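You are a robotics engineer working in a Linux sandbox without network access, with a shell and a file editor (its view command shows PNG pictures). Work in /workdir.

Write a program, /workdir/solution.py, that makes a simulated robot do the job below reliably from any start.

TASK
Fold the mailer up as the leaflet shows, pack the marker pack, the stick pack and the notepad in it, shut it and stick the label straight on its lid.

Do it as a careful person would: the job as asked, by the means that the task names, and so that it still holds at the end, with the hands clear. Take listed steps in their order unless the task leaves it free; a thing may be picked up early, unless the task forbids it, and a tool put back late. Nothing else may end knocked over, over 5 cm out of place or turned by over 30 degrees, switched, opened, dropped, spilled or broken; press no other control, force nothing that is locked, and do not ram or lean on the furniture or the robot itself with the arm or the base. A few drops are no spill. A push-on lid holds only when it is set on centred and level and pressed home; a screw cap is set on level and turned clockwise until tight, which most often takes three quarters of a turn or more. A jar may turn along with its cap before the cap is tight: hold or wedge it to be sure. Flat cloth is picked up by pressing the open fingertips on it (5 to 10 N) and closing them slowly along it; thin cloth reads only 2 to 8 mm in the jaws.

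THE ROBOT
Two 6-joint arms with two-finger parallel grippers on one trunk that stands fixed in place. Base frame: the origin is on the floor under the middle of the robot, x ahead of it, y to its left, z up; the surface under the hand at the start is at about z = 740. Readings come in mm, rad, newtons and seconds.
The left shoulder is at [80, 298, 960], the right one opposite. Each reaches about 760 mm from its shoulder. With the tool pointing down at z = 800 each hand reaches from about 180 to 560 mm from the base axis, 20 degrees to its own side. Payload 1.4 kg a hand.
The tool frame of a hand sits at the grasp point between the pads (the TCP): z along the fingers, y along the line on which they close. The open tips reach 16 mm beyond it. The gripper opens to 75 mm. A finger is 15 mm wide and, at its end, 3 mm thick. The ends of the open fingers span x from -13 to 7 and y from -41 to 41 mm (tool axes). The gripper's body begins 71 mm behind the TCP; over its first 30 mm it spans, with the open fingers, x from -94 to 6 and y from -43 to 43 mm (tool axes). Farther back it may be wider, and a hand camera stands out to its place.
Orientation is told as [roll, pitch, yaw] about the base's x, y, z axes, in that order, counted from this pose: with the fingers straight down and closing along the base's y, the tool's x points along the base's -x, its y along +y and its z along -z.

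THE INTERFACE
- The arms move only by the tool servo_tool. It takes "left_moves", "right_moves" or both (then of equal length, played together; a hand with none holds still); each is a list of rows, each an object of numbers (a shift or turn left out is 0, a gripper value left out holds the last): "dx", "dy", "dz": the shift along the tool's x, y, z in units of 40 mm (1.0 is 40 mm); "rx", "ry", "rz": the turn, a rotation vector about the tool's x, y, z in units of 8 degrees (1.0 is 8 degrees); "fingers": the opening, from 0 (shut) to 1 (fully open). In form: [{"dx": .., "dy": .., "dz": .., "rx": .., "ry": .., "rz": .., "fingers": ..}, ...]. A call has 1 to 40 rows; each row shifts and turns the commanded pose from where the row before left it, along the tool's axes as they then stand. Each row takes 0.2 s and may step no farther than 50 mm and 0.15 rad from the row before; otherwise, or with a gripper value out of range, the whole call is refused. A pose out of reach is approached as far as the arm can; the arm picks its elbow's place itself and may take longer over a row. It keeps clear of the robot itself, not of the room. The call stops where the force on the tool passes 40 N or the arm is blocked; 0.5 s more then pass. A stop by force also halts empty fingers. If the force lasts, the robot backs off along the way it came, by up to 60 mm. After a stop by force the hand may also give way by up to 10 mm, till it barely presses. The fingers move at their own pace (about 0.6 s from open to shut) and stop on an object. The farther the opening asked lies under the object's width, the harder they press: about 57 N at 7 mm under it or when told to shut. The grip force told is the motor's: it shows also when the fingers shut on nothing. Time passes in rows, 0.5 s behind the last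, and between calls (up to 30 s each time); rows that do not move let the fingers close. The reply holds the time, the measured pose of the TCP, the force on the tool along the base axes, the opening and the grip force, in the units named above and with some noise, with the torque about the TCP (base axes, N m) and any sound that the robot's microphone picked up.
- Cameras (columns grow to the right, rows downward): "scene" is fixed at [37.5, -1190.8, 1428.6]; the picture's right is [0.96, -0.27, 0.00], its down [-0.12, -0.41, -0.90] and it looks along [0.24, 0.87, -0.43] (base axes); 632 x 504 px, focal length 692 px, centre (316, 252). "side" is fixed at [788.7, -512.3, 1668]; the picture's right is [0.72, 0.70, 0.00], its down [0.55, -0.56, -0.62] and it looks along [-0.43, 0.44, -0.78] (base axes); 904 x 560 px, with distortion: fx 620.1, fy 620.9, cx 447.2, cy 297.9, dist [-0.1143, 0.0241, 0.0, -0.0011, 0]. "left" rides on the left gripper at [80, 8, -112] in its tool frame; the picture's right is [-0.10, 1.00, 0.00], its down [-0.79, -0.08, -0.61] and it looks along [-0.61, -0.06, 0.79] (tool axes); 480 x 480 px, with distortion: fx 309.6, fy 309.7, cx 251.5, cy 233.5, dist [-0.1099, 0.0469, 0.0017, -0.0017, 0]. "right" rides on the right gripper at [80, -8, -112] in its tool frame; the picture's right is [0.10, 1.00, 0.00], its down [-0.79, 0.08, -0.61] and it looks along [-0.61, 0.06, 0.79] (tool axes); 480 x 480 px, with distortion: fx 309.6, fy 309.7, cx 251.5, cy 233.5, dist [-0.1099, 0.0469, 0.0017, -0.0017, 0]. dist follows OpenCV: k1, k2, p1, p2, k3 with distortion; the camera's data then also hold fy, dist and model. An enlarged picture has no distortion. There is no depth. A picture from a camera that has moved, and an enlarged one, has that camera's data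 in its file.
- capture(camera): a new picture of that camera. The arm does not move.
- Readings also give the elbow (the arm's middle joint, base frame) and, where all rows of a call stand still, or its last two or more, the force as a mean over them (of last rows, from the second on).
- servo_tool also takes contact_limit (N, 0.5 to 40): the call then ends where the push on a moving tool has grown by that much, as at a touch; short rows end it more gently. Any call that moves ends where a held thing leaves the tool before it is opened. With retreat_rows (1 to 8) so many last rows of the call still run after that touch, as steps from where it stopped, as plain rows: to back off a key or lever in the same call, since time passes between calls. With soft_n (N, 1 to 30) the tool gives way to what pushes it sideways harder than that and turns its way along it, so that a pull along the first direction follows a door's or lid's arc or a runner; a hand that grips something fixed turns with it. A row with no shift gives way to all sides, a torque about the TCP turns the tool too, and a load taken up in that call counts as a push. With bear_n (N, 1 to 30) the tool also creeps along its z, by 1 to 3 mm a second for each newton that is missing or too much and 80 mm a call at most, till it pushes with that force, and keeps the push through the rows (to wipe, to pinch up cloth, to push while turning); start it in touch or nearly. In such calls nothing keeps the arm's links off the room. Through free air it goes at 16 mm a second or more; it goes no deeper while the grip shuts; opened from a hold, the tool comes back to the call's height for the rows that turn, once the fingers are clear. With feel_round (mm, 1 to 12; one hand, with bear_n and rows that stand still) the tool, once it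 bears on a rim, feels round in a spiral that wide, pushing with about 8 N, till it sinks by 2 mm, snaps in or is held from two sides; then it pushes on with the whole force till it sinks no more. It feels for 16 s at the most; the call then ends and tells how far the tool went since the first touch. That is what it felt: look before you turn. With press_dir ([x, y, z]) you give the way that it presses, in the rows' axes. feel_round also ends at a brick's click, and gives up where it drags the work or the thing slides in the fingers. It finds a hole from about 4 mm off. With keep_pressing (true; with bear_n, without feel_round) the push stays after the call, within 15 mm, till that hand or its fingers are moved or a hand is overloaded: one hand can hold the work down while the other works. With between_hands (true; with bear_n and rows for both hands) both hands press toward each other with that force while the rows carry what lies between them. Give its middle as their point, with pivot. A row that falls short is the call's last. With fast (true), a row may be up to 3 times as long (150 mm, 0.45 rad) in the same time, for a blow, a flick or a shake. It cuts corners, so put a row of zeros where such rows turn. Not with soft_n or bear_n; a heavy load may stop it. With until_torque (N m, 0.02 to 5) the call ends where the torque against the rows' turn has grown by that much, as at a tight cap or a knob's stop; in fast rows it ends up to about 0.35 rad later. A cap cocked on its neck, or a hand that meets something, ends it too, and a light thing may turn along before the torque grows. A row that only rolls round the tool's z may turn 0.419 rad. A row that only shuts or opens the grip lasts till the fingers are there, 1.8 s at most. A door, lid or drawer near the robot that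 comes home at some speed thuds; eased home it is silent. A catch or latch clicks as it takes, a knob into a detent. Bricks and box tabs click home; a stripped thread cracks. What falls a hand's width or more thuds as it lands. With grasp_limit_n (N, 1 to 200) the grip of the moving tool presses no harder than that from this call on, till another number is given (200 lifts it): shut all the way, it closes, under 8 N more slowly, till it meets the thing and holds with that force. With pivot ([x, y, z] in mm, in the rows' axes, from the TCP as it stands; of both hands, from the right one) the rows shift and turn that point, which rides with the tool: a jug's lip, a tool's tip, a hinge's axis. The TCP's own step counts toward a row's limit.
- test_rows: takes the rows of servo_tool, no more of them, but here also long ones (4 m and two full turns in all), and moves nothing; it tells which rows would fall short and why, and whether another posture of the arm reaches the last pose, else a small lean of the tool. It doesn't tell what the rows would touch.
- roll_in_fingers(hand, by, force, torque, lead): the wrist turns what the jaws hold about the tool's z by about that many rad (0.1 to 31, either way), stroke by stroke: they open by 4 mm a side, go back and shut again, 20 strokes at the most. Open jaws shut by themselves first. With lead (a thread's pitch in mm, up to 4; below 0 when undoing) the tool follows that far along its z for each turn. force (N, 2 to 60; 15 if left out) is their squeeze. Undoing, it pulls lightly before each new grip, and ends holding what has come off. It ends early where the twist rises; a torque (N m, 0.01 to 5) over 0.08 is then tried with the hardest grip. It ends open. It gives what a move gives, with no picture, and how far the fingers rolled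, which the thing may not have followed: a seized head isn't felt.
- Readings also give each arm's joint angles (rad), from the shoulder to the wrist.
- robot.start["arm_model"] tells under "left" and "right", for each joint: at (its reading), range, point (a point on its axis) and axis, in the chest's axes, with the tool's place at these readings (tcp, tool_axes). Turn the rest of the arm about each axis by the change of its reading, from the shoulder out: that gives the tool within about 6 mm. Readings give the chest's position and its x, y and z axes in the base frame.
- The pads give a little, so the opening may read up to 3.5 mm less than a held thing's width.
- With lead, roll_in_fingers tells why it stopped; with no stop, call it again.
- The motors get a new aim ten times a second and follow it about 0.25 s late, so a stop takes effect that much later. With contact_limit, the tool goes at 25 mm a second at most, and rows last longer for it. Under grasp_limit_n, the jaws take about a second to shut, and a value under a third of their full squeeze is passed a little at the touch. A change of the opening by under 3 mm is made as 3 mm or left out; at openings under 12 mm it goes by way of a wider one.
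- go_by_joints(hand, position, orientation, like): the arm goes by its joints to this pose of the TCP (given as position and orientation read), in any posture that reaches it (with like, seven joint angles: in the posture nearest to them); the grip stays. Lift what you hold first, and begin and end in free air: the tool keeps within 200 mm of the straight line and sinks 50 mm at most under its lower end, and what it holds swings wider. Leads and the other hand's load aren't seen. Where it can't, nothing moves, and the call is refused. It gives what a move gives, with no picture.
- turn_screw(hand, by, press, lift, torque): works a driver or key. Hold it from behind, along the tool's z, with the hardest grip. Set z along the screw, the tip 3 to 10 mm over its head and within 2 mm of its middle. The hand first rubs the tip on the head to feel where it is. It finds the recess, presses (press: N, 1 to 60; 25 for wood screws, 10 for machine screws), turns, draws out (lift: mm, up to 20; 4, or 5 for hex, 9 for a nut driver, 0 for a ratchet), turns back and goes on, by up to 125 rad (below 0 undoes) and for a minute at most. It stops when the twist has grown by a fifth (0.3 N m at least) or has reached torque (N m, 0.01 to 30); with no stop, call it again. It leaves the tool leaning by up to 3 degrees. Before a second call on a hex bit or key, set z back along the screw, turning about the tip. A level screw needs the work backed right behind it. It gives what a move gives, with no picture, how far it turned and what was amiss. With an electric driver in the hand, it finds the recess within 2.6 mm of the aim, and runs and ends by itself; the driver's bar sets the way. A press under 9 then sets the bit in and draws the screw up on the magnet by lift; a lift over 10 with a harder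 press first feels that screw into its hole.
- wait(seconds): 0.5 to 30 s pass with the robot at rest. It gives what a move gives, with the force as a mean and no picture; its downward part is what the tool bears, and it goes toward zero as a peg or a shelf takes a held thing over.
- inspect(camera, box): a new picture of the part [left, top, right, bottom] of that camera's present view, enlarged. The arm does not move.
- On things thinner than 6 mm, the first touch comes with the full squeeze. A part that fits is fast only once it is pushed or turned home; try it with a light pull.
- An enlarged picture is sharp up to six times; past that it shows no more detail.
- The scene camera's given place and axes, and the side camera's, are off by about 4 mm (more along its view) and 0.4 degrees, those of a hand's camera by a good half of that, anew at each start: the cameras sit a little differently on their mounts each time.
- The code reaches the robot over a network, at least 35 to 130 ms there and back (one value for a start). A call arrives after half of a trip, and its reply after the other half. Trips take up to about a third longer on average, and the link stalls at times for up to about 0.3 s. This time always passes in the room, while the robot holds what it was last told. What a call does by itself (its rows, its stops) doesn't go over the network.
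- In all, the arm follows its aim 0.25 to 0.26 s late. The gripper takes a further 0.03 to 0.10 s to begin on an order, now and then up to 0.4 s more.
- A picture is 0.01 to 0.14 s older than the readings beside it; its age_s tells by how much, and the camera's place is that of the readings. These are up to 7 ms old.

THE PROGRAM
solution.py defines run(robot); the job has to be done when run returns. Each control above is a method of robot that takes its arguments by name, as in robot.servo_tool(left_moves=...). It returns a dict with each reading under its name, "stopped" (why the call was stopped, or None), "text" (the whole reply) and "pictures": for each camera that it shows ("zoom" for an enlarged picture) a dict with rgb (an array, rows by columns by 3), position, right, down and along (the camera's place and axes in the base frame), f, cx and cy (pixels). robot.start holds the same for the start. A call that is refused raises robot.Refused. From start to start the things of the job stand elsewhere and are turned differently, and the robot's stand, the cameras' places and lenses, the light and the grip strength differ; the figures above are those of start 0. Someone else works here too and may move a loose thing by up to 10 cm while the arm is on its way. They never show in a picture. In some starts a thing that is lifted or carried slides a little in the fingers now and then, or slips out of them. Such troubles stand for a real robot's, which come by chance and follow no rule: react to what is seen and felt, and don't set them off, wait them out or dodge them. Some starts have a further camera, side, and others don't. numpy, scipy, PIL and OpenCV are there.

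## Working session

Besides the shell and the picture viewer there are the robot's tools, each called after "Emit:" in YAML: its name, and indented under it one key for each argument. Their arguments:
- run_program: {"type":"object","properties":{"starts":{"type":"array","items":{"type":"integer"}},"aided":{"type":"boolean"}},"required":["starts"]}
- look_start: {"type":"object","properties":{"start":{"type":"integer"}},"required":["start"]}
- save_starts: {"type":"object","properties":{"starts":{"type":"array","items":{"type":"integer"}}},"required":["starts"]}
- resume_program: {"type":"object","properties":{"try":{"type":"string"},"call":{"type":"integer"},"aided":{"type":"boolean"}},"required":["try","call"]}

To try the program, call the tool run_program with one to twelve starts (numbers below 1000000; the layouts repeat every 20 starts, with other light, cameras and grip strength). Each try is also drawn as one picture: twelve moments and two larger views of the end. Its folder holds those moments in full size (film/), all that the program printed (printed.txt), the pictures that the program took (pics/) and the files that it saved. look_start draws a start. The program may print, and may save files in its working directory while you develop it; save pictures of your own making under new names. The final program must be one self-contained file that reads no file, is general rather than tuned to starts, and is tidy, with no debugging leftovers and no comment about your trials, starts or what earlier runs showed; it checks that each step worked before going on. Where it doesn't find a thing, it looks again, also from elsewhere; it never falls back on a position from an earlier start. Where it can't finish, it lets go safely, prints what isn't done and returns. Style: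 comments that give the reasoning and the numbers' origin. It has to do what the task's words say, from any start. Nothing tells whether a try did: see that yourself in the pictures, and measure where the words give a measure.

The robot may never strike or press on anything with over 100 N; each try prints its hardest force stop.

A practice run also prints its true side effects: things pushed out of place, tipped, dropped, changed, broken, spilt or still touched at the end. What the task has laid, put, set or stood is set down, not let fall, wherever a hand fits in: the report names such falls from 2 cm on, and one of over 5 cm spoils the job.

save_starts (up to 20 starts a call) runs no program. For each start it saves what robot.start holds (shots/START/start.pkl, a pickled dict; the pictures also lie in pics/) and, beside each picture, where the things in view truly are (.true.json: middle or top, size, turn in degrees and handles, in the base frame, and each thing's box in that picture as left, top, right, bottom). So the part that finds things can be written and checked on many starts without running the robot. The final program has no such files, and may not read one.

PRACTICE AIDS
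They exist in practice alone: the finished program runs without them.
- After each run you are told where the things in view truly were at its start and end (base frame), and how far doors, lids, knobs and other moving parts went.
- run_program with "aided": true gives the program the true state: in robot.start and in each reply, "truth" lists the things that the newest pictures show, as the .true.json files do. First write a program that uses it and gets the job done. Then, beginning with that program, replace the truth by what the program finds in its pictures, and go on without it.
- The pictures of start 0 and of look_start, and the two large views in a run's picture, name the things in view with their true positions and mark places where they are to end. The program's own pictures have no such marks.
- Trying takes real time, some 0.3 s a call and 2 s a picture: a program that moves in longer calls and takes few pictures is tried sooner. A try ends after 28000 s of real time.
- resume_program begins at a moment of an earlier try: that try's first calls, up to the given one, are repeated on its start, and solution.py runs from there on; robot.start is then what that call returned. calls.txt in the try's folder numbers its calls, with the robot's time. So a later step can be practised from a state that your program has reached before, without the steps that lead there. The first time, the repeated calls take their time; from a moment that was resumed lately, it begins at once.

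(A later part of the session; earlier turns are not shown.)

```bash
cd /workdir && cat src/d_find.py
```

```text
# ------------------------------------------------------------ finding things

# How far things may be off. Joints, foot and cameras are as the robot's description gives them and
# as pictures of the blank bear out; PLAY is what changes from one posture to the next.
ARM_SPREAD = np.r_[np.radians([0.5, 0.7, 0.5, 3, 2, 2.5]), 2.5, 2.5, 2, np.radians([0.6, 0.5, 0.4])]
PLAY = np.radians([0.12, 0.12, 0.1, 0.25, 0.25, 0.25])
HAND_CAMERA_SPREAD = np.r_[2, 2, 2.5, np.radians([0.15, 0.15, 0.15])]
FIXED_CAMERA_SPREAD = np.r_[3, 3, 5, np.radians([0.3, 0.3, 0.3])]
FIXED_PLAY = FIXED_CAMERA_SPREAD / 6
SURE = 0.62     # a right fit meets 3/4 of the mailer's outline and more, a wrong one less than half


TABLE_COLOUR = vec(0.76, 1, 0.8)
PACKS = {'marker pack': (140, 40, 20), 'stick pack': (90, 42, 21), 'notepad': (76, 50, 18)}
LABEL, FEEDER = (60, 85, 0), (120, 118, 75)
FEEDER_BEHIND = 40.5        # the feeder's middle from the label's, along the label's y


def evidence(views, kind, points):
    """The mean vote of the views that show each of these points."""
    votes = np.array([view.votes(kind, points) for view in views])
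    return votes.sum(0) / np.maximum(abs(votes).sum(0), 1)


def snug(thing, kind, views, **steps):
    """Moves a thing, at first by these steps, till it covers the most of its colour in the views."""
    steps = steps or dict(x=6, y=6, yaw=4)
    moved = lambda change: thing.moved(dict(zip(steps, change)))
    return moved(climb(lambda change: sum(view.overlap(kind, hulls) for hulls in [moved(change).hulls()] for view in views),
                       np.zeros(len(steps)), list(steps.values()), 4))


def find_block(views, kind, size, lift=0.0, within=True):
    """The block of this size and colour on the map, or None."""
    scores = ndimage.grey_closing(evidence(views, kind, MAP + (lift + size[2] / 2) * Z), 4)     # over print and stripes
    agreement, cell, yaw = search(np.where(within, scores, np.minimum(scores, 0)), CELL, [Block(0, 0, 0, size).outline], 22, range(0, 180, 6))
    return snug(Block(*MAP[cell][:2], yaw, size, lift), kind, views) if agreement > 0.45 else None


def stamp(outlines, yaw, cell, half):
    """Convex outlines, turned and filled on a square grid that has its middle at their origin."""
    image = np.zeros((2 * half + 1, 2 * half + 1), np.uint8)
    for outline in outlines:
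        corners = np.array(outline) @ turn(Z, yaw)[:2, :2].T / cell + half
        cv2.fillConvexPoly(image, np.int32(16 * corners[:, ::-1]), 1, shift=4)
    return image


def search(scores, cell, outlines, ring, yaws):
    """Where and how turned a shape best covers the high scores, with low ones in a ring around it:
    (agreement from -1 to 1, cell, yaw)."""
    half, best = int((np.linalg.norm(np.vstack(outlines), axis=1).max() + ring) / cell) + 1, (-np.inf,)
    for yaw in yaws:
        inside = stamp(outlines, yaw, cell, half)
        around = (ndimage.distance_transform_edt(1 - inside) * cell <= ring) & (inside == 0)
        pattern = np.float32(inside / inside.sum() - around / around.sum()) / 2
        agreement = cv2.filter2D(scores, -1, pattern, borderType=cv2.BORDER_CONSTANT)
        if agreement.max() > best[0]:
            best = agreement.max(), np.unravel_index(agreement.argmax(), scores.shape), yaw
    return best


def cover(box, views):
    """The area in square mm on which the mailer agrees with the views, less that on which it doesn't."""
    hulls, middle = box.hulls(), box.at(0, 0)
    return sum(view.overlap('card', hulls) * (2 * np.linalg.norm(middle - view.pose()[0]) / view.lens[0]) ** 2 for view in views)


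def scan(box, name, views, edges):
    """Tries one crease at all angles; one that carries other panels stops at square. A strip of 6 mm that is
    covered counts as much as an edge that is met, and edges are met by chance half of the time. What was
    expected decides a tie."""
    carries = any(parent == name for parent, *_ in PANELS.values())
    angles = np.arange(-35, 92 if carries else 140, 5 if not edges else 1 if carries else 2.5)
    boxes = [box.but({name: angle}) for angle in angles]
    worth = np.array([cover(own, views) / 6 for own in boxes]) - abs(angles - box.folds[name]) / 3
    for i in np.flatnonzero(edges & (worth > worth.max() - 200)):
        solid = Solid(boxes[i])
        worth[i] += 5 * sum(((abs(view.match(solid, 2, True)[3]) < 2) - 0.6).sum() for view in views)
    return boxes[worth.argmax()]


def locate(boxes, loose, views):
    """The mailer as the views show it, from the best of these guesses: first by the area that it covers,
    then by its edges. Gives it with the share of its outline that the views bear out."""
    def slid(box):
        moved = lambda change: box.moved(dict(zip(POSE, change)))
        return moved(climb(lambda change: cover(moved(change), views), np.zeros(3), (8, 8, 3), 1))

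    def scanned(box):
        box = slid(box)
        for name in wide:
            box = scan(box, name, views, False)
        return slid(box)

    def fitted(box, reaches, inner):
        spreads = dict(x=10, y=10, yaw=4) | {name: 1.5 for name, angle in box.folds.items() if angle % 90} | dict.fromkeys(loose, 1.5 if inner else 10)
        return fit(box, spreads, views, [(view.play, PLAY if view.camera.arm else FIXED_PLAY) for view in views], reaches, inner)[0]

    wide = [name for name in loose if not name.startswith('top')]       # the top strip is too narrow to scan
    for view in views:
        view.play[:] = 0
    box = fitted(max(map(scanned, boxes), key=lambda box: cover(box, views) + 600 * (box.folds == boxes[0].folds)), (12, 8, 5, 4), False)
    for name in wide:
        box = scan(box, name, views, True)
    box = fitted(box, (3, 3, 3), True)
    hits = np.concatenate([abs(view.match(Solid(box), 3)[3]) < 2 for view in views])
    return box, hits.sum() / (len(hits) + 10)


def guesses(box, views):
    """The best few of many places within 130 mm of a mailer's last one."""
    moves = itertools.product(range(-120, 121, 40), range(-120, 121, 40), range(-60, 61, 15))
    return sorted((box.moved(dict(zip(POSE, move))) for move in moves), key=lambda own: -cover(own, views))[:4]


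class Eyes:
    def __init__(self, rig, room):
        self.rig, self.room = rig, room
        self.cameras = {name: Camera(picture, rig.arms.get(name)) for name, picture in rig.robot.start['pictures'].items()}
        self.fixed = [name for name in self.cameras if name not in OTHER]

    def view(self, name, picture, q=None):
        """Of its own arm a hand's camera shows only the jaws and what they carry."""
        spheres = []
        for side, arm in self.rig.arms.items():
            jaws = np.vstack([arm.load, gripper_spheres(round(arm.gap))])
            spheres.append(placed(jaws, *arm.true.pose(q)) if side == name else arm.true.spheres(arm.q, arm.gap, arm.load))
        return View(self.cameras[name], picture, q, np.vstack(spheres))

    def take(self, name, target=None, radius=0):
        """A new picture; that of a fixed camera is enlarged to show so many mm around a target."""
        camera, robot = self.cameras[name], self.rig.robot
        if camera.arm:
            picture = robot.capture(camera=name)['pictures'][name]
            position, axes = camera_pose(picture)
            rot = axes @ camera.seat[1].T
            return self.view(name, picture, camera.arm.chain.solve(position - rot @ camera.seat[0], rot, camera.arm.q)[0])
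        if target is not None:
            size = vec(*camera.first['rgb'].shape[1::-1])
            half = radius * camera.first['f'] / np.linalg.norm(target - camera.seat[0]) * size / size[0]
            middle = self.view(name, camera.first).project(target)
            box = np.r_[np.maximum(middle - half, 0), np.minimum(middle + half, size)].astype(int)
            if (box[2:] - box[:2]).min() > 40:
                return self.view(name, robot.inspect(camera=name, box=box.tolist())['pictures']['zoom'])
        return self.view(name, robot.capture(camera=name)['pictures'][name])

    def take_from(self, side, aim):
        self.room.travel(side, aim.but(gap=self.rig.arms[side].aim.gap), margin=25)
        self.rig.wait(1)        # an arm still moves when its call returns, and a picture is older than its readings
        return self.take(side)

    def aloft(self, side, x, y, heading, slope):
        """The aim from which a hand sees a place on its side of the table from as far as it can."""
        sign = 1 if side == 'left' else -1
        aims = [[view_aim(vec(x, sign * y, TABLE), sign * heading, slope, distance)] for distance in range(540, 280, -20)]
        return self.room.best(side, aims, [self.room.box], enough=25, touching=0)[0][0]

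    def find_blank(self):
        """Looks over the table with all cameras, in the middle and then farther to the sides."""
        views = []
        for y, heading in ((60, -25), (330, 0)):
            for side in OTHER:
                self.room.travel(side, self.aloft(side, 430, y, heading, 52))
            views += [self.take(name) for name in self.cameras]
            agreement, cell, yaw = search(evidence(views, 'card', MAP), CELL, BLANK, 40, range(0, 360, 4))
            if agreement > 0.5:
                return Mailer(*MAP[cell][:2], wrap(yaw))
        raise Unfinished('the mailer is not in sight')

    def lock(self, view, reaches):
        """Moves a view onto the blank's outline and tells if that worked."""
        box, camera = self.room.box, view.camera
        view.play[:] = 0
        fit(box, {}, [view], [(view.play, 10 * PLAY) if camera.arm else (camera.error, 3 * FIXED_CAMERA_SPREAD)], reaches)
        hits = abs(view.match(Solid(box), 4)[3]) < 2
        return hits.sum() > max(60, 0.7 * len(hits))

    def calibration_aims(self, side, count):
        """Aims that show most of the blank, in postures that lie far apart."""
        arm, box, chance, found = self.rig.arms[side], self.room.box, np.random.default_rng(0), []
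        outline = np.array([box.at(*corner) for corner in np.vstack(BLANK)])
        for _ in range(500):
            aim = view_aim(box.at(*chance.uniform((-80, 0), (80, 130))), *chance.uniform((-130, 35, 290, -35), (130, 88, 430, 35)))
            if len(found) < 60 and aim.at[0] < 480 and self.room.clearance(side, [aim], [box], touching=0) > 50:
                q = arm.joints_for(aim)[0]
                view = self.view(side, self.cameras[side].first, q)
                if view.free(view.project(outline[None])).mean() > 0.6:
                    found.append((q, aim))
        chosen = found[:1]
        while len(chosen) < min(count, len(found)):
            chosen.append(max(found, key=lambda own: min(np.linalg.norm(own[0] - q) for q, _ in chosen)))
        return [aim for _, aim in sorted(chosen, key=lambda own: own[0][5])]

    def calibrate(self):
        """The flat blank is a known shape on a known plane: pictures of it from many postures tell
        how far the arms and the cameras are off. Tells whether the pictures agree."""
        room, views = self.room, []
        for side in OTHER:
            room.travel(side, room.park(side))
        views += [self.take(name, room.box.at(0, 80), 380) for name in self.fixed]
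        for side in OTHER:
            views += [self.take_from(side, aim) for aim in self.calibration_aims(side, 11)]
            room.travel(side, room.park(side))
        return self.adjust(views)

    def balance(self, views):
        """Takes each camera's colour cast from the table around the blank."""
        for camera in self.cameras.values():
            samples = [np.zeros((4, 0))]
            for view in views:
                if view.camera is camera:
                    rgb, free = view.colours(MAP[60:140:2, 60:260:2])
                    samples.append(rgb[:, free & looks_like('table', rgb)])
                    del view.layers
            red, green, blue, _ = np.hstack(samples)
            if len(red) > 200:
                camera.gains *= TABLE_COLOUR / np.median([red / green, green / green, blue / green], axis=1)

    def adjust(self, views):
        arms, room = self.rig.arms.values(), self.room
        self.balance(views)
        hulls = room.box.hulls()
        for arm in arms:        # most of an arm's error lies in its wrist
            def overlap(offsets):
                arm.error[3:6] = offsets
                return sum(view.overlap('card', hulls) for view in views if view.camera.arm is arm)
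            arm.error[3:6] = climb(overlap, arm.error[3:6].copy(), np.radians([4, 4, 4]), 2)
        for reaches in ((30, 20, 12, 12, 8, 5, 4), (12, 8, 5, 4)):
            locked = [view for view in views if self.lock(view, reaches)]
            moving = [view for view in locked if view.camera.arm]
            errors = [(arm.error, ARM_SPREAD) for arm in arms] + [(view.play, PLAY) for view in moving]
            errors += [(own.error, HAND_CAMERA_SPREAD if own.arm else FIXED_CAMERA_SPREAD) for own in self.cameras.values()]
            room.box, _ = fit(room.box, dict(x=30, y=30, yaw=5), locked, errors, (12, 8, 5, 3, 3))
            for arm in arms:
                arm.correct()
        return len(moving) > 0.7 * len(views) and np.mean([(view.play / PLAY) ** 2 for view in moving]) < 2

    def raster(self, swing=0):
        """Steep views of the whole table: at a slant its top and the packs' turn white with glare."""
        views = []
        for side in OTHER:
            for x, y, heading, slope in ((320, 500, 25, 66), (560, 520, 15, 54), (560, 260, 0, 56), (320, 240, -10, 68), (600, 40, -25, 50)):
                views.append(self.take_from(side, self.aloft(side, x, y, heading + swing, slope)))
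            self.room.travel(side, self.room.park(side))
        return views

    def find_label(self, views):
        """The label and, on the side where the picture is dark, the feeder that it juts out from."""
        label = find_block(views, 'label', LABEL, FEEDER[2])
        if label:
            ways = [label, label.moved({'yaw': 180})]
            feeders = [Block(*own.at(0, FEEDER_BEHIND)[:2], own.yaw, FEEDER) for own in ways]
            best = np.argmax([sum(view.overlap('feeder', feeder.hulls()) for view in views) for feeder in feeders])
            self.label = ways[best]
            self.room.things['feeder'] = Block(*self.label.at(0, 28.5)[:2], self.label.yaw, (120, 142, 77))
        return label

    def map_table(self, views):
        """The table's near edge shows as a row of the map in which, in one view or another, no cell
        is green. Clutter is whatever no view shows as table and is too big to be a line or a stain."""
        room = self.room
        votes = np.array([np.maximum(view.votes('table', MAP), view.votes('card', MAP)) for view in views])
        for thing in room.things.values():
            votes[:, thing.flat_gap(MAP) < thing.size[2] + 8] = 0
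        middle = (abs(MAP[0, :, 1]) < 450)
        bare = (votes.min(0) < 0)[:, middle].sum(1) / np.maximum((evidence(views, 'card', MAP) < 0)[:, middle].sum(1), 1)
        room.edge = max([x for x, share in zip(MAP[:, 0, 0], bare) if share > 0.7 and x < room.box.x], default=150) + CELL
        clutter = (votes.max(0) < 1) & (votes.min(0) < 0) & (MAP[..., 0] > room.edge + 100)
        room.clutter = CELL * ndimage.distance_transform_edt(~ndimage.binary_opening(clutter, np.ones((8, 8))))
        green = (votes.max(0) > 0) | np.any([thing.flat_gap(MAP) < 30 for thing in room.things.values()], 0)
        room.green = CELL * ndimage.distance_transform_edt(ndimage.binary_closing(green, np.ones((5, 5))) & (MAP[..., 0] > room.edge))

    def on_table(self):
        return (MAP[..., 0] > self.room.edge) & (self.room.things['feeder'].flat_gap(MAP) > 5)

    def survey(self):
        room = self.room
        for _ in range(3):
            room.box = self.find_blank()
            if self.calibrate():
                break
        else:
            raise Unfinished('the pictures of the blank do not agree')
        views = []
        for _ in range(2):
            views += self.raster(40 * bool(views))
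            if self.find_label(views):
                self.map_table(views)
                room.things |= {name: found for name, size in PACKS.items() if (found := find_block(views, name, size, within=self.on_table()))}
                if len(room.things) > len(PACKS):
                    return self.map_table(views)
        raise Unfinished('not in sight: ' + ', '.join(name for name in ('feeder', *PACKS) if name not in room.things))

    def find_pack(self, name, side, from_here=False):
        """Looks for a pack from where the hand is, then from above its last place, then everywhere."""
        room, sign = self.room, 1 if side == 'left' else -1
        thing = room.things[name]

        def here():
            self.rig.wait(1)
            return [self.take(side)]

        def above():
            return [self.take_from(side, self.aloft(side, thing.x, sign * thing.y, 0, np.interp(thing.x, (400, 700), (72, 52))))]

        for look, far in [(here, 120)] * from_here + [(above, 220), (self.raster, 2000)]:
            found = find_block(look(), name, PACKS[name], within=(room.green > 0) & (np.linalg.norm(MAP - thing.at(0, 0), axis=-1) < far))
            if found:
                room.things[name] = found
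                return found
        raise Unfinished(f'the {name} is out of sight')

    def in_tray(self, name, lift):
        """The pack as it lies in the tray at this height, or None."""
        box = self.room.box
        aims = [[view_aim(box.at(0, 0, 20), box.yaw + 90, slope, far)] for slope in (80, 74, 68) for far in (330, 300)]
        view = self.take_from('left', self.room.best('left', aims, [box], enough=15, touching=0)[0][0])
        return self.see_in_tray(view, name, lift)

    def telling_aim(self, side, box, loose, known):
        """The aim from which a hand's camera adds the most to what is known of the loose values (a
        normal matrix), and what will then be known."""
        arm, hulls, sign = self.rig.arms[side], dict(zip(PANELS, box.hulls())), 1 if side == 'left' else -1
        target = np.vstack([hulls[name] for name in ['base', *loose] if name in hulls]).mean(0)
        solid, nudged = Solid(box), [Solid(box.moved({name: 0.01 * spread})) for name, spread in loose.items()]
        other, best = self.rig.arms[OTHER[side]].sweep(), (np.inf, None, known)
        for heading, slope in itertools.product((-95, -60, -25, 15), (30, 48, 70)):
            aim = view_aim(target, sign * heading, slope, 350)
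            if self.room.clearance(side, [aim], [box], other, 0) > 20:
                view = self.view(side, self.cameras[side].first, arm.joints_for(aim)[0])
                index, local, way, clear = solid.edges(view.pose()[0])
                points = solid.place(index, local)
                rates = np.array([((own.place(index, local) - points) * way).sum(1) / 0.01 for own in nudged])
                normal = known + rates * view.free(view.project(points[None]))[0] * np.where(clear, 0.05, 0.015) @ rates.T
                best = min(best, (np.trace(np.linalg.inv(normal)), aim, normal), key=lambda own: own[0])
        return best[1:]

    def views_of_box(self, loose):
        box, views = self.room.box, []
        spreads = dict(x=15, y=15, yaw=6) | dict.fromkeys(loose, 20)
        known = np.eye(len(spreads))
        for side in OTHER:
            if side not in self.room.holding:
                aim, known = self.telling_aim(side, box, spreads, known)
                if aim:
                    views.append(self.take_from(side, aim))
        return views + [self.take(name, box.at(0, 60, 30), 330) for name in self.fixed]

    def track(self, expected):
        """Measures the mailer's place and these folds. Where the pictures do not bear that out, all is
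        in doubt: someone may have moved it, or a fold may have sprung."""
        room, loose = self.room, list(expected)
        boxes = [room.box.but(expected)] + [room.box] * (len(loose) > 1)
        for _ in range(4):
            room.box = boxes[0]
            views = self.views_of_box(loose)
            box, share = self.locate(boxes, loose, views)
            if share < SURE:
                box, share = max((box, share), self.locate(guesses(box, views), loose, views), key=lambda own: own[1])
            moved, room.box = np.hypot(box.x - room.box.x, box.y - room.box.y), box
            if share >= SURE and moved < 60:
                return
            boxes, loose = [box], loose if share >= SURE else [name for name, angle in box.folds.items() if angle % 90 or name in loose]
        raise Unfinished('the mailer is not where or how it should be')

    def locate(self, boxes, loose, views):
        return locate(boxes, loose, views)
```

```bash
cd /workdir && cat src/dev.py src/f_work.py
```

```text
import pickle, os, sys, time, io, traceback
np.set_printoptions(precision=1, suppress=True, linewidth=200)
LOG = open('log.txt', 'w') if not globals().get('OFFLINE') else sys.stdout
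def log(*a): print(*a, file=LOG); LOG.flush()
def I(v): return '(' + ','.join(str(int(round(x))) for x in v) + ')'
TRUE = {'front wall': 'front', 'back wall': 'back', 'lid': 'lid', 'tuck flap': 'flap'}
for w, m in (('left', '-'), ('right', '+')):
    TRUE.update({f'{w} front ear': 'front ear' + m, f'{w} back ear': 'back ear' + m, f'{w} outer wall': 'outer' + m,
                 f'{w} wall top': 'top' + m, f'{w} inner wall': 'inner' + m, f'{w} lid wing': 'wing' + m})
class Spy:
    """wraps the robot: counts calls, follows the truth"""
    def __init__(s, robot):
        s.robot = robot; s.n = 0; s.start = robot.start; s.box = Mailer(0, 0, 0); s.Refused = robot.Refused; s.tilt = 0; s.things = {}
        s.note(robot.start)
    def note(s, r):
        for t in r.get('truth') or []:
            n = t['name']; s.things[n] = t
            if n == 'mailer': s.box.x, s.box.y, s.box.yaw, s.tilt = *t['centre'][:2], t['yaw'], t['tilt']
            elif 'now' in t: s.box.folds[TRUE.get(n[7:], n[7:])] = t['now']
    def state(s, b=None):
        b = b or s.box
        return f"[{b.x:.0f},{b.y:.0f},{b.yaw:.0f}{' t%d' % s.tilt if s.tilt and b is s.box else ''}] " + ' '.join(f"{k.replace(' ear', 'E')}={v:.0f}" for k, v in b.folds.items() if abs(v) > 1 and (abs(v - 90) > 4 or k in ('lid', 'flap', 'wing+', 'wing-') or b.folds['inner+'] + b.folds['inner-'] < 120))
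    def __getattr__(s, name):
        if name.startswith('__'): raise AttributeError(name)
        def call(**kw):
            r = getattr(s.robot, name)(**kw); s.n += 1; s.note(r); return r
        return call
class DevRig(Rig):
    verbose = False; prev = {}
    def changes(s):
        b = s.robot.box; now = {'at': (round(b.x), round(b.y), round(b.yaw), s.robot.tilt), **{k: round(v) for k, v in b.folds.items()}}
        t = s.robot.things.get('label')
        if t: now['L'] = I((*t['centre'], t['yaw'], t['tilt'], *t['foot_top_z']))
        out = ' '.join(f"{k.replace(' ear', 'E')}={v}".replace(', ', ',') for k, v in now.items() if s.prev.get(k, 0) != v); s.prev = now
        return out
    def move(s, paths, *a_, **kw):
        last = {side: ([path] if isinstance(path, Aim) else path)[-1] for side, path in paths.items()}
        miss = max(s.arms[side].joints_for(a)[1] for side, a in last.items())
        ok = super().move(paths, *a_, **kw); b = s.room.box or s.robot.box; r = s.reply
        if s.verbose or not ok or miss > 1 or 'leant' in r['text']:
            g = arms_gap(*[a.sweep() for a in s.arms.values()]); here = {side: s.arms[side].here(a.finger).at for side, a in last.items()}
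            txt = ' '.join(f"{side[0]}{I(b.local(here[side]))} e{I((here[side] - a.at) @ b.axes)} F{I(s.arms[side].force @ b.axes)} o{s.arms[side].gap:.0f}" for side, a in last.items())
            log(f"  #{s.robot.n} {sys._getframe(1).f_code.co_name if sys._getframe(1).f_code.co_name != 'go' else sys._getframe(2).f_code.co_name}", txt, f'HANDS{g:.0f}' if g < 0 else '', f'IK{miss:.0f}' if miss > 1 else '', s.words()[:90], '>', s.changes())
        return ok
    def take(s, r):
        if r.get('stopped'): log(f'  #{s.robot.n} STOP:', str(r['stopped'])[:100])
        for l in r['text'].split('\n'):
            if 'out of reach' in l: log(f'  #{s.robot.n} SHORT', l.replace('out of reach, approached as far as the arm can', '')[:130], '<'.join(f.name for f in traceback.extract_stack()[-7:-2][::-1] if f.name not in ('move', 'go')), {k[0]: I(np.degrees(a.chain.solve(*a.chain.pose(vec(*r[k + '_joint angles'])[MOVING]), vec(*r[k + '_joint angles'])[MOVING])[0])) for k, a in s.arms.items()})
        return super().take(r)
    def touch(s, side, aim, **kw):
        v, s.verbose = s.verbose, False; out = super().touch(side, aim, **kw); s.verbose = v
        log(f'  #{s.robot.n} touch', side, None if out is None else round(out.at[2] - TABLE, 1))
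        return out
    def words(s): return ' | '.join(l[:110] for l in s.reply['text'].split('\n') if not l.startswith(('left_', 'right_', 'chest', 'clock', 'left joints', 'right joints', 'stops so far', 'stopped')))
REC = []
class DevEyes(Eyes):
    tag = ''
    def take(s, name, *a, **k):
        v = super().take(name, *a, **k); spy = s.rig.robot
        v.name, v.tag, v.n, v.truth, v.things, v.tilt = name, s.tag, spy.n, spy.box.but({}), dict(spy.things), spy.tilt; REC.append(v)
        return v
    def locate(s, box, expected, views):
        spy = s.rig.robot; true = spy.box.but({})
        LOOKS.append(dict(tag=s.tag, n=spy.n, box=box, expected=dict(expected), views=views, truth=true, tilt=spy.tilt))
        log(f' #{spy.n} look', len(views), spy.state())
        return true
    def see_in_tray(s, view, name, lift):
        t = s.rig.robot.things[name]; b = s.rig.robot.box; p = b.local(vec(*t['centre'])); view.tag = 'tray ' + name
        log(f" #{s.rig.robot.n} {name} in box frame {I(p)} turn {wrap(2 * (t['yaw'] - b.yaw)) / 2:.0f} tilt {t['tilt']}")
        return abs(p[0]) < 60 and abs(p[1]) < 60
    def find_pack(s, name, *a, **k):
        f = super().find_pack(name, *a, **k); t = s.rig.robot.things.get(name)
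        if t: log(f" #{s.rig.robot.n} {name} seen {I((f.x, f.y, f.yaw))} err {I((f.x - t['centre'][0], f.y - t['centre'][1], wrap(2 * (f.yaw - t['yaw'])) / 2))} z{t['centre'][2] - 740:.0f} t{t['tilt']}")
        return f
LOOKS = []
def W(cls, name, *a): return lambda *t: getattr(cls(*t), name)(*a)
def finish(rig, room, eyes):
    for side in OTHER: room.travel(side, room.park(side))
    for n in eyes.fixed: eyes.take(n, room.box.at(0, 0, 60), 170)
    spy = rig.robot; t = spy.things['label']; log('LABEL', I(spy.box.local(vec(*t['centre']))), 'turn', wrap(t['yaw'] - spy.box.yaw), 'tilt', t['tilt'], t['foot_top_z'], spy.state())
STEPS = [('survey', lambda rig, room, eyes: eyes.survey()), ('lay', W(Packer, 'lay_out')), ('front', W(Folder, 'front_wall')),
         ('fe-', W(Folder, 'front_ear', -1)), ('fe+', W(Folder, 'front_ear', 1)), ('be-', W(Folder, 'back_ear', -1)), ('be+', W(Folder, 'back_ear', 1)),
         ('sf-', W(Folder, 'side_flap', -1)), ('sf+', W(Folder, 'side_flap', 1)), ('walls', W(Folder, 'walls')),
         *[(n.split()[0], W(Packer, 'pack', n)) for n in PACKS], ('w-', W(Closer, 'wing', -1)), ('w+', W(Closer, 'wing', 1)),
         ('shut', lambda *t: Shutter(*t).tuck_in(Labeller(*t).needs(Shutter.best_place))), ('label', W(Labeller, 'stick')), ('end', finish)]
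def after(name, last=None):
    names = [n for n, _ in STEPS]; return STEPS[names.index(name) + 1:last and names.index(last) + 1]
def drive(robot, steps, source=None, verbose=False):
    '''steps: [(name, fn(team))]; source: 'RUN/name' checkpoint'''
    t0 = time.time(); spy = Spy(robot)
    if source:
        rig, room, eyes, old = fetch(source, robot); rig.robot = spy; vars(spy).update(n=old.n, box=old.box, things=old.things); spy.note(robot.start)
    else:
        rig = DevRig(spy); room = rig.room = Room(rig); eyes = DevEyes(rig, room)
    rig.verbose = verbose
    for a in rig.arms.values(): a.unsure = getattr(a, 'unsure', False)
    try:
        for name, fn in steps:
            eyes.tag = name; fn(rig, room, eyes); log(f'== {name} done, call {spy.n}, {time.time() - t0:.0f}s real, clock {rig.reply["clock"]:.0f}')
            store('cp_' + name.replace(' ', '_'), (rig, room, eyes, spy), robot)
    except Exception:
        log(traceback.format_exc()[-900:] if not isinstance(sys.exc_info()[1], Unfinished) else 'UNFINISHED ' + str(sys.exc_info()[1]))
    finally:
        store('looks', LOOKS, robot); store('rec', [v for v in REC if v.tag != 'survey' and not any(v in l['views'] for l in LOOKS)], robot)
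View.__getstate__ = lambda s: {**{k: v for k, v in vars(s).items() if k not in ('layers', 'card_map')}, 'maps': {}}
class Png:
    def __init__(s, a): s.data = cv2.imencode('.png', a)[1].tobytes()
class Saver(pickle.Pickler):
    def persistent_id(s, o):
        if isinstance(o, type) and globals().get(o.__name__) is o: return o.__name__
        if o is s.robot or o is getattr(s.robot, 'Refused', s): return '@robot' if o is s.robot else '@refused'
    def reducer_override(s, o):
        if isinstance(o, np.ndarray) and o.dtype == np.uint8 and o.size > 1e5: return Decode, (Png(o).data,)
        return NotImplemented
class Decode:
    def __new__(cls, data): return cv2.imdecode(np.frombuffer(data, np.uint8), -1)
class Loader(pickle.Unpickler):
    def persistent_load(s, n): return s.robot if n == '@robot' else getattr(s.robot, 'Refused', None) if n == '@refused' else globals()[n]
def store(name, obj, robot):
    with open(name + '.pkl', 'wb') as f: p = Saver(f); p.robot = robot; p.dump(obj)
def fetch(path, robot=NotImplemented):
    u = Loader(open('/workdir/runs/' + path + '.pkl', 'rb')); u.robot = robot; return u.load()


# ------------------------------------------------ what the hands do again and again

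class Worker:
    def __init__(self, rig, room, eyes):
        self.rig, self.room, self.eyes = rig, room, eyes
        self.holding = room.holding

    @property
    def box(self):
        return self.room.box

    def look(self, expected=None):
        """Measures the mailer's place anew, and those folds that may have changed."""
        self.eyes.track(expected or {})

    def achieve(self, what, done, attempt, tries=4):
        """Repeats an attempt, which is told how many have failed, till it has worked."""
        for failed in range(tries):
            if done():
                return
            attempt(failed)
        if not done():
            raise Unfinished(f'could not {what}')

    def press(self, aims, force):
        """Brings fingertips that stand over the card down on it with this force. The height is
        known to about 5 mm and an arm gives 1 mm for 2.5 N, so that goes in steps."""
        self.rig.move({side: aim.but(-3 * Z) for side, aim in aims.items()}, step=15)
        for _ in range(2):
            self.rig.move({side: aim.but(push=-force * Z) for side, aim in aims.items()}, step=15)
            aims = {side: aim.but(np.clip((self.rig.arms[side].force[2] - force) / 2.5, -4, 4) * Z)
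                    for side, aim in aims.items()}
        self.holding |= {side: aim.but(push=-force * Z) for side, aim in aims.items()}

    def bear(self, side, aim, force, tries=6):
        """Goes on down from an aim, 2 mm at most a step, till the hand bears with this force."""
        arm = self.rig.arms[side]
        for share in np.minimum(1, -aim.push[2] / force + np.arange(1, tries + 1) / 3):
            aim = aim.but(np.clip((arm.force[2] + aim.push[2]) / 4, -2, 2) * Z, push=-share * force * Z)
            self.rig.go(side, aim, step=6)
        return aim

    def fingertip(self, side, spots, work=(), boxes=()):
        """An aim for the shut fingers at one of these spots of the mailer, leaning away from the
        aims `work` of the other hand."""
        box, other = self.box, self.rig.arms[OTHER[side]].sweep(work)

        def aim(x, y, z, lean, way, camera):
            return Aim(box.at(x, y, z), box.axes @ turn(vec(sin(way), -cos(way), 0), lean) @ turn(Z, camera - 180) @ DOWN)

        def worth(choice):      # 25 mm are room enough; an upright hand presses more steadily
            return min(self.room.clearance(side, [aim(*choice).but(push=-20 * Z)], [box, *boxes], other), 25) - choice[3] / 10

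        leans = [(0, 0), *itertools.product((20, 38), range(0, 360, 45))]
        choice = max((vec(*spot, *lean, camera) for spot in spots for lean in leans for camera in range(180, 361, 45)), key=worth)
        for _ in range(2):
            choice = max((choice + vec(0, 0, 0, *step) * (0, 0, 0, 6, 16, 16) for step in itertools.product((0, -1, 1), repeat=3)), key=worth)
        return aim(*choice)

    def hold(self, side, spots, work, force=24):
        """Presses the flat card on the table."""
        aim = self.fingertip(side, [(*spot, CARD) for spot in spots], work)
        self.room.travel(side, aim.but(25 * Z))
        self.press({side: aim}, force)

    def let_go(self, *sides):
        aims = {side: self.holding.pop(side).but(push=0 * Z) for side in sides}
        self.rig.move({side: [aim.but(4 * Z), aim.but(30 * Z)] for side, aim in aims.items()}, step=20)

    def pinch(self, side, aim, gap, force=30, by=45):
        """Takes a standing panel between the jaws and tells if it is there: card reads 2 to 3 mm."""
        self.room.travel(side, aim.but(-by * aim.rot[:, 2], gap=gap))
        self.rig.go(side, aim.but(gap=gap), step=20)
        self.rig.go(side, aim, grasp_limit_n=force)
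        self.rig.wait(1)
        self.holding[side] = aim
        return self.rig.arms[side].gap > 1

    def withdraw(self, side, gap=30, by=45):
        """Takes the push off and opens the jaws, so that they take nothing along, and draws them out."""
        aim = self.rig.arms[side].aim.but(push=0 * Z)
        self.holding.pop(side, None)
        self.rig.go(side, aim, aim.but(gap=gap), grasp_limit_n=200)
        self.rig.go(side, aim.but(-by * aim.rot[:, 2], gap=gap), step=20)


# ------------------------------------------------------------ sliding the mailer


def footprint(box):
    """Points around each panel, as seen from above."""
    return np.vstack([hull + share * (np.roll(hull, 1, 0) - hull) for hull in box.hulls() for share in (0, 0.25, 0.5, 0.75)])


def pose_of(box):
    return vec(box.x, box.y, box.yaw)


class Mover(Worker):
    best_place = vec(385, 15, -90)      # the middle of where both arms reach all the work

    def free_map(self, packs=True):
        """How far each cell is from clutter, the robot's column and the things."""
        things = [thing for name, thing in self.room.things.items() if packs or name not in PACKS]
        column = np.linalg.norm(MAP[..., :2], axis=-1) - 90
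        return np.min([self.room.clutter, column] + [thing.flat_gap(MAP) for thing in things], axis=0)

    def tracks(self, poses):
        """Where the mailer's footprint lies at each of these poses."""
        x, y, _ = self.box.local(footprint(self.box)).T
        c, s = cos(poses[:, 2:]), sin(poses[:, 2:])
        return np.stack([poses[:, :1] + c * x - s * y, poses[:, 1:2] + s * x + c * y], -1)

    def place_for(self, paths, packs=True):
        """The place nearest to the best one where the mailer lies free, its base on the table, and
        the hands have room for paths(box). No fingertip finds a footing where the table ends just
        before the front wall's edge."""
        room, free = self.room, self.free_map(packs)
        poses = self.best_place + np.array(list(itertools.product(range(-25, 46, 10), range(-75, 186, 15), range(-21, 15, 7))))
        cost = np.linalg.norm((poses - self.best_place) * (2, 1, 5), axis=1) + 8 * np.maximum(35 - on_map(free, self.tracks(poses)).min(1), 0)
        cost += 20 * np.maximum(room.edge + 80 + 100 * abs(cos(poses[:, 2])) - poses[:, 0], 0)
        if self.box.folds['front'] < 30:
            cost += 100 * (abs(poses[:, 0] - 129 - room.edge - 5) < 20)
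        things, boxes = room.things, [Mailer(*pose, self.box.folds) for pose in poses[np.argsort(cost)[:150]]]
        room.things = {name: thing for name, thing in things.items() if packs or name not in PACKS}
        best = next((box for box in boxes if self.has_room(paths, box, 12)), boxes[0])
        room.things = things
        return best

    def has_room(self, paths, box, margin):
        return all(self.room.clearance(side, aims, floor=margin) >= margin for side, aims in paths(box).items())

    def route(self, goal, packs=True):
        """Poses from the mailer's present one to the goal: by way of one of many chance places for
        turning, either way round, whichever keeps clear and on the table and is short."""
        chance, free, start = np.random.default_rng(0), self.free_map(packs), pose_of(self.box)
        shares, found = np.linspace(0, 1, 13)[:, None], []
        for spread in [0] + [70] * 400:
            end = vec(goal.x, goal.y, start[2] + wrap(goal.yaw - start[2]))
            end[2] -= 360 * np.sign(end[2] - start[2]) * (spread > 0 and chance.random() < 0.25)
            first, second = (start + share * (end - start) + chance.normal(0, spread, 3) * (1, 1, 0.2) for share in (1 / 3, 2 / 3))
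            poses = np.vstack([a + shares[1:] * (b - a) for a, b in ((start, first), (first, second), (second, end))])
            tracks = self.tracks(np.vstack([start, poses]))
            middle = tracks.mean(1)
            crowding = np.maximum(25 - on_map(free, tracks).min(1), 0) + np.maximum(0, [self.room.edge + 110 - middle[:, 0], middle[:, 0] - 540]).sum(0)
            found.append((np.linalg.norm(np.diff(tracks, axis=0), axis=2).mean(1).sum() + 10 * crowding.max() + 2 * crowding.sum(), poses))
        return min(found, key=lambda own: own[0])[1]

    def grip_for(self, poses, force=10):
        """Paths for a fingertip of each hand, on card that lies flat on the table all the way and
        well apart, so that they steer the mailer's turn."""
        box, room = self.box, self.room
        grid = np.array(list(itertools.product(range(-220, 221, 22), range(-110, 300, 22))), float)
        flat = [PANELS[name][3] for name, (rot, shift) in box.frames().items() if rot[2, 2] > 0.998 and box.local(shift)[2] < 8]
        around = [grid + step for step in vec((18, 18), (18, -18), (-18, 18), (-18, -18))]
        spots = grid[np.all([np.any([outline_distance(own, outline) == 0 for outline in flat], 0) for own in around], 0)]
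        tracks = np.array([[Mailer(*pose).at(*spot, CARD) for pose in poses] for spot in spots])
        tracks = tracks[tracks[..., 0].min(1) > room.edge + 25]
        apart = (tracks[:, None, :, 1] - tracks[None, :, :, 1]).min(2)
        ease = lambda y: -np.maximum(np.linalg.norm(tracks[..., :2] - (60, y), axis=2).max(1) - 400, 0) - abs(tracks[..., 0] - 380).max(1) / 4
        worth = np.minimum(apart, 240) + ease(300)[:, None] + ease(-300)[None]
        boxes = [Mailer(*pose, box.folds) for pose in poses]
        for rank in np.argsort(-worth, axis=None)[:240:4]:
            for pitch, lean, swing in ((12, 0, 0), (0, 0, 60), (0, 18, 0), (25, 22, 0)):
                paths = {side: [Aim(at, turn(X, lean * SIGN[side]) @ turn(Y, -pitch) @ turn(Z, swing * SIGN[side]) @ DOWN, box=own,
                                    push=-force * Z + 0.3 * force * way / max(np.linalg.norm(way), 1))
                                for at, way, own in zip(tracks[index], np.diff(tracks[index], axis=0, prepend=tracks[index, :1]), boxes)]
                         for side, index in zip(('left', 'right'), np.unravel_index(rank, worth.shape))}
                if all(room.clearance(side, [path[i]], other=self.rig.arms[OTHER[side]].sweep([paths[OTHER[side]][i]])) > 8
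                       for i in (0, -1, len(poses) // 2) for side, path in paths.items()):
                    return paths
        return None

    def stroke(self, paths):
        """Slides the mailer under the fingertips. The soft wrists trail, so at the end they are sent
        on by what they read to be short."""
        rig, firsts = self.rig, {side: path[0].but(push=0 * Z) for side, path in paths.items()}
        for side, aim in firsts.items():
            self.room.travel(side, aim.but(25 * Z))
        self.press(firsts, -paths['left'][0].push[2])
        ends = {side: rig.arms[side].here().at + path[-1].at - path[0].at for side, path in paths.items()}
        going = rig.move({side: [aim.but(self.holding[side].at - path[0].at) for aim in path[1:]] for side, path in paths.items()}, step=20)
        for _ in range(2 * going):
            rig.move({side: rig.arms[side].aim.but(np.clip(end - rig.arms[side].here().at, -15, 15) * (1, 1, 0))
                      for side, end in ends.items()}, step=10)
        self.holding |= {side: rig.arms[side].here().but(gap=0) for side in paths}
        self.let_go(*paths)

    def lies_at(self, goal):
        return np.hypot(goal.x - self.box.x, goal.y - self.box.y) < 10 and abs(wrap(goal.yaw - self.box.yaw)) < 3

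    def slide_to(self, goal):
        """The fingertips slip as well, so the mailer follows them only part of the way."""
        share, weights = 0.75, vec(1, 1, 3)     # a degree counts as 3 mm
        for _ in range(12):
            if self.lies_at(goal):
                return
            start = pose_of(self.box)
            changes = np.vstack([0 * start, self.route(goal) - start])
            length = np.linalg.norm(np.diff(changes, axis=0) * weights, axis=1).cumsum()
            for most in (150, 90, 50):
                part = changes[np.linspace(0, min(np.searchsorted(length, most) + 1, len(length)), 7).round().astype(int)]
                paths = self.grip_for(start + part / share)
                if paths:
                    self.stroke(paths)
                    break
            else:
                return
            self.room.box = self.box.moved(dict(zip(POSE, part[-1])))
            self.look()
            meant, gone = part[-1] * weights, (pose_of(self.box) - start) * weights
            gone[2] = wrap(gone[2] / 3) * 3
            share = np.clip(share * (1 + gone @ meant / (meant @ meant)) / 2, 0.5, 1)

    def make_room(self, paths):
        """Slides the mailer to a better place if the hands lack reach or room for paths(box)."""
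        if not self.has_room(paths, self.box, 2):
            self.slide_to(self.place_for(paths))
```

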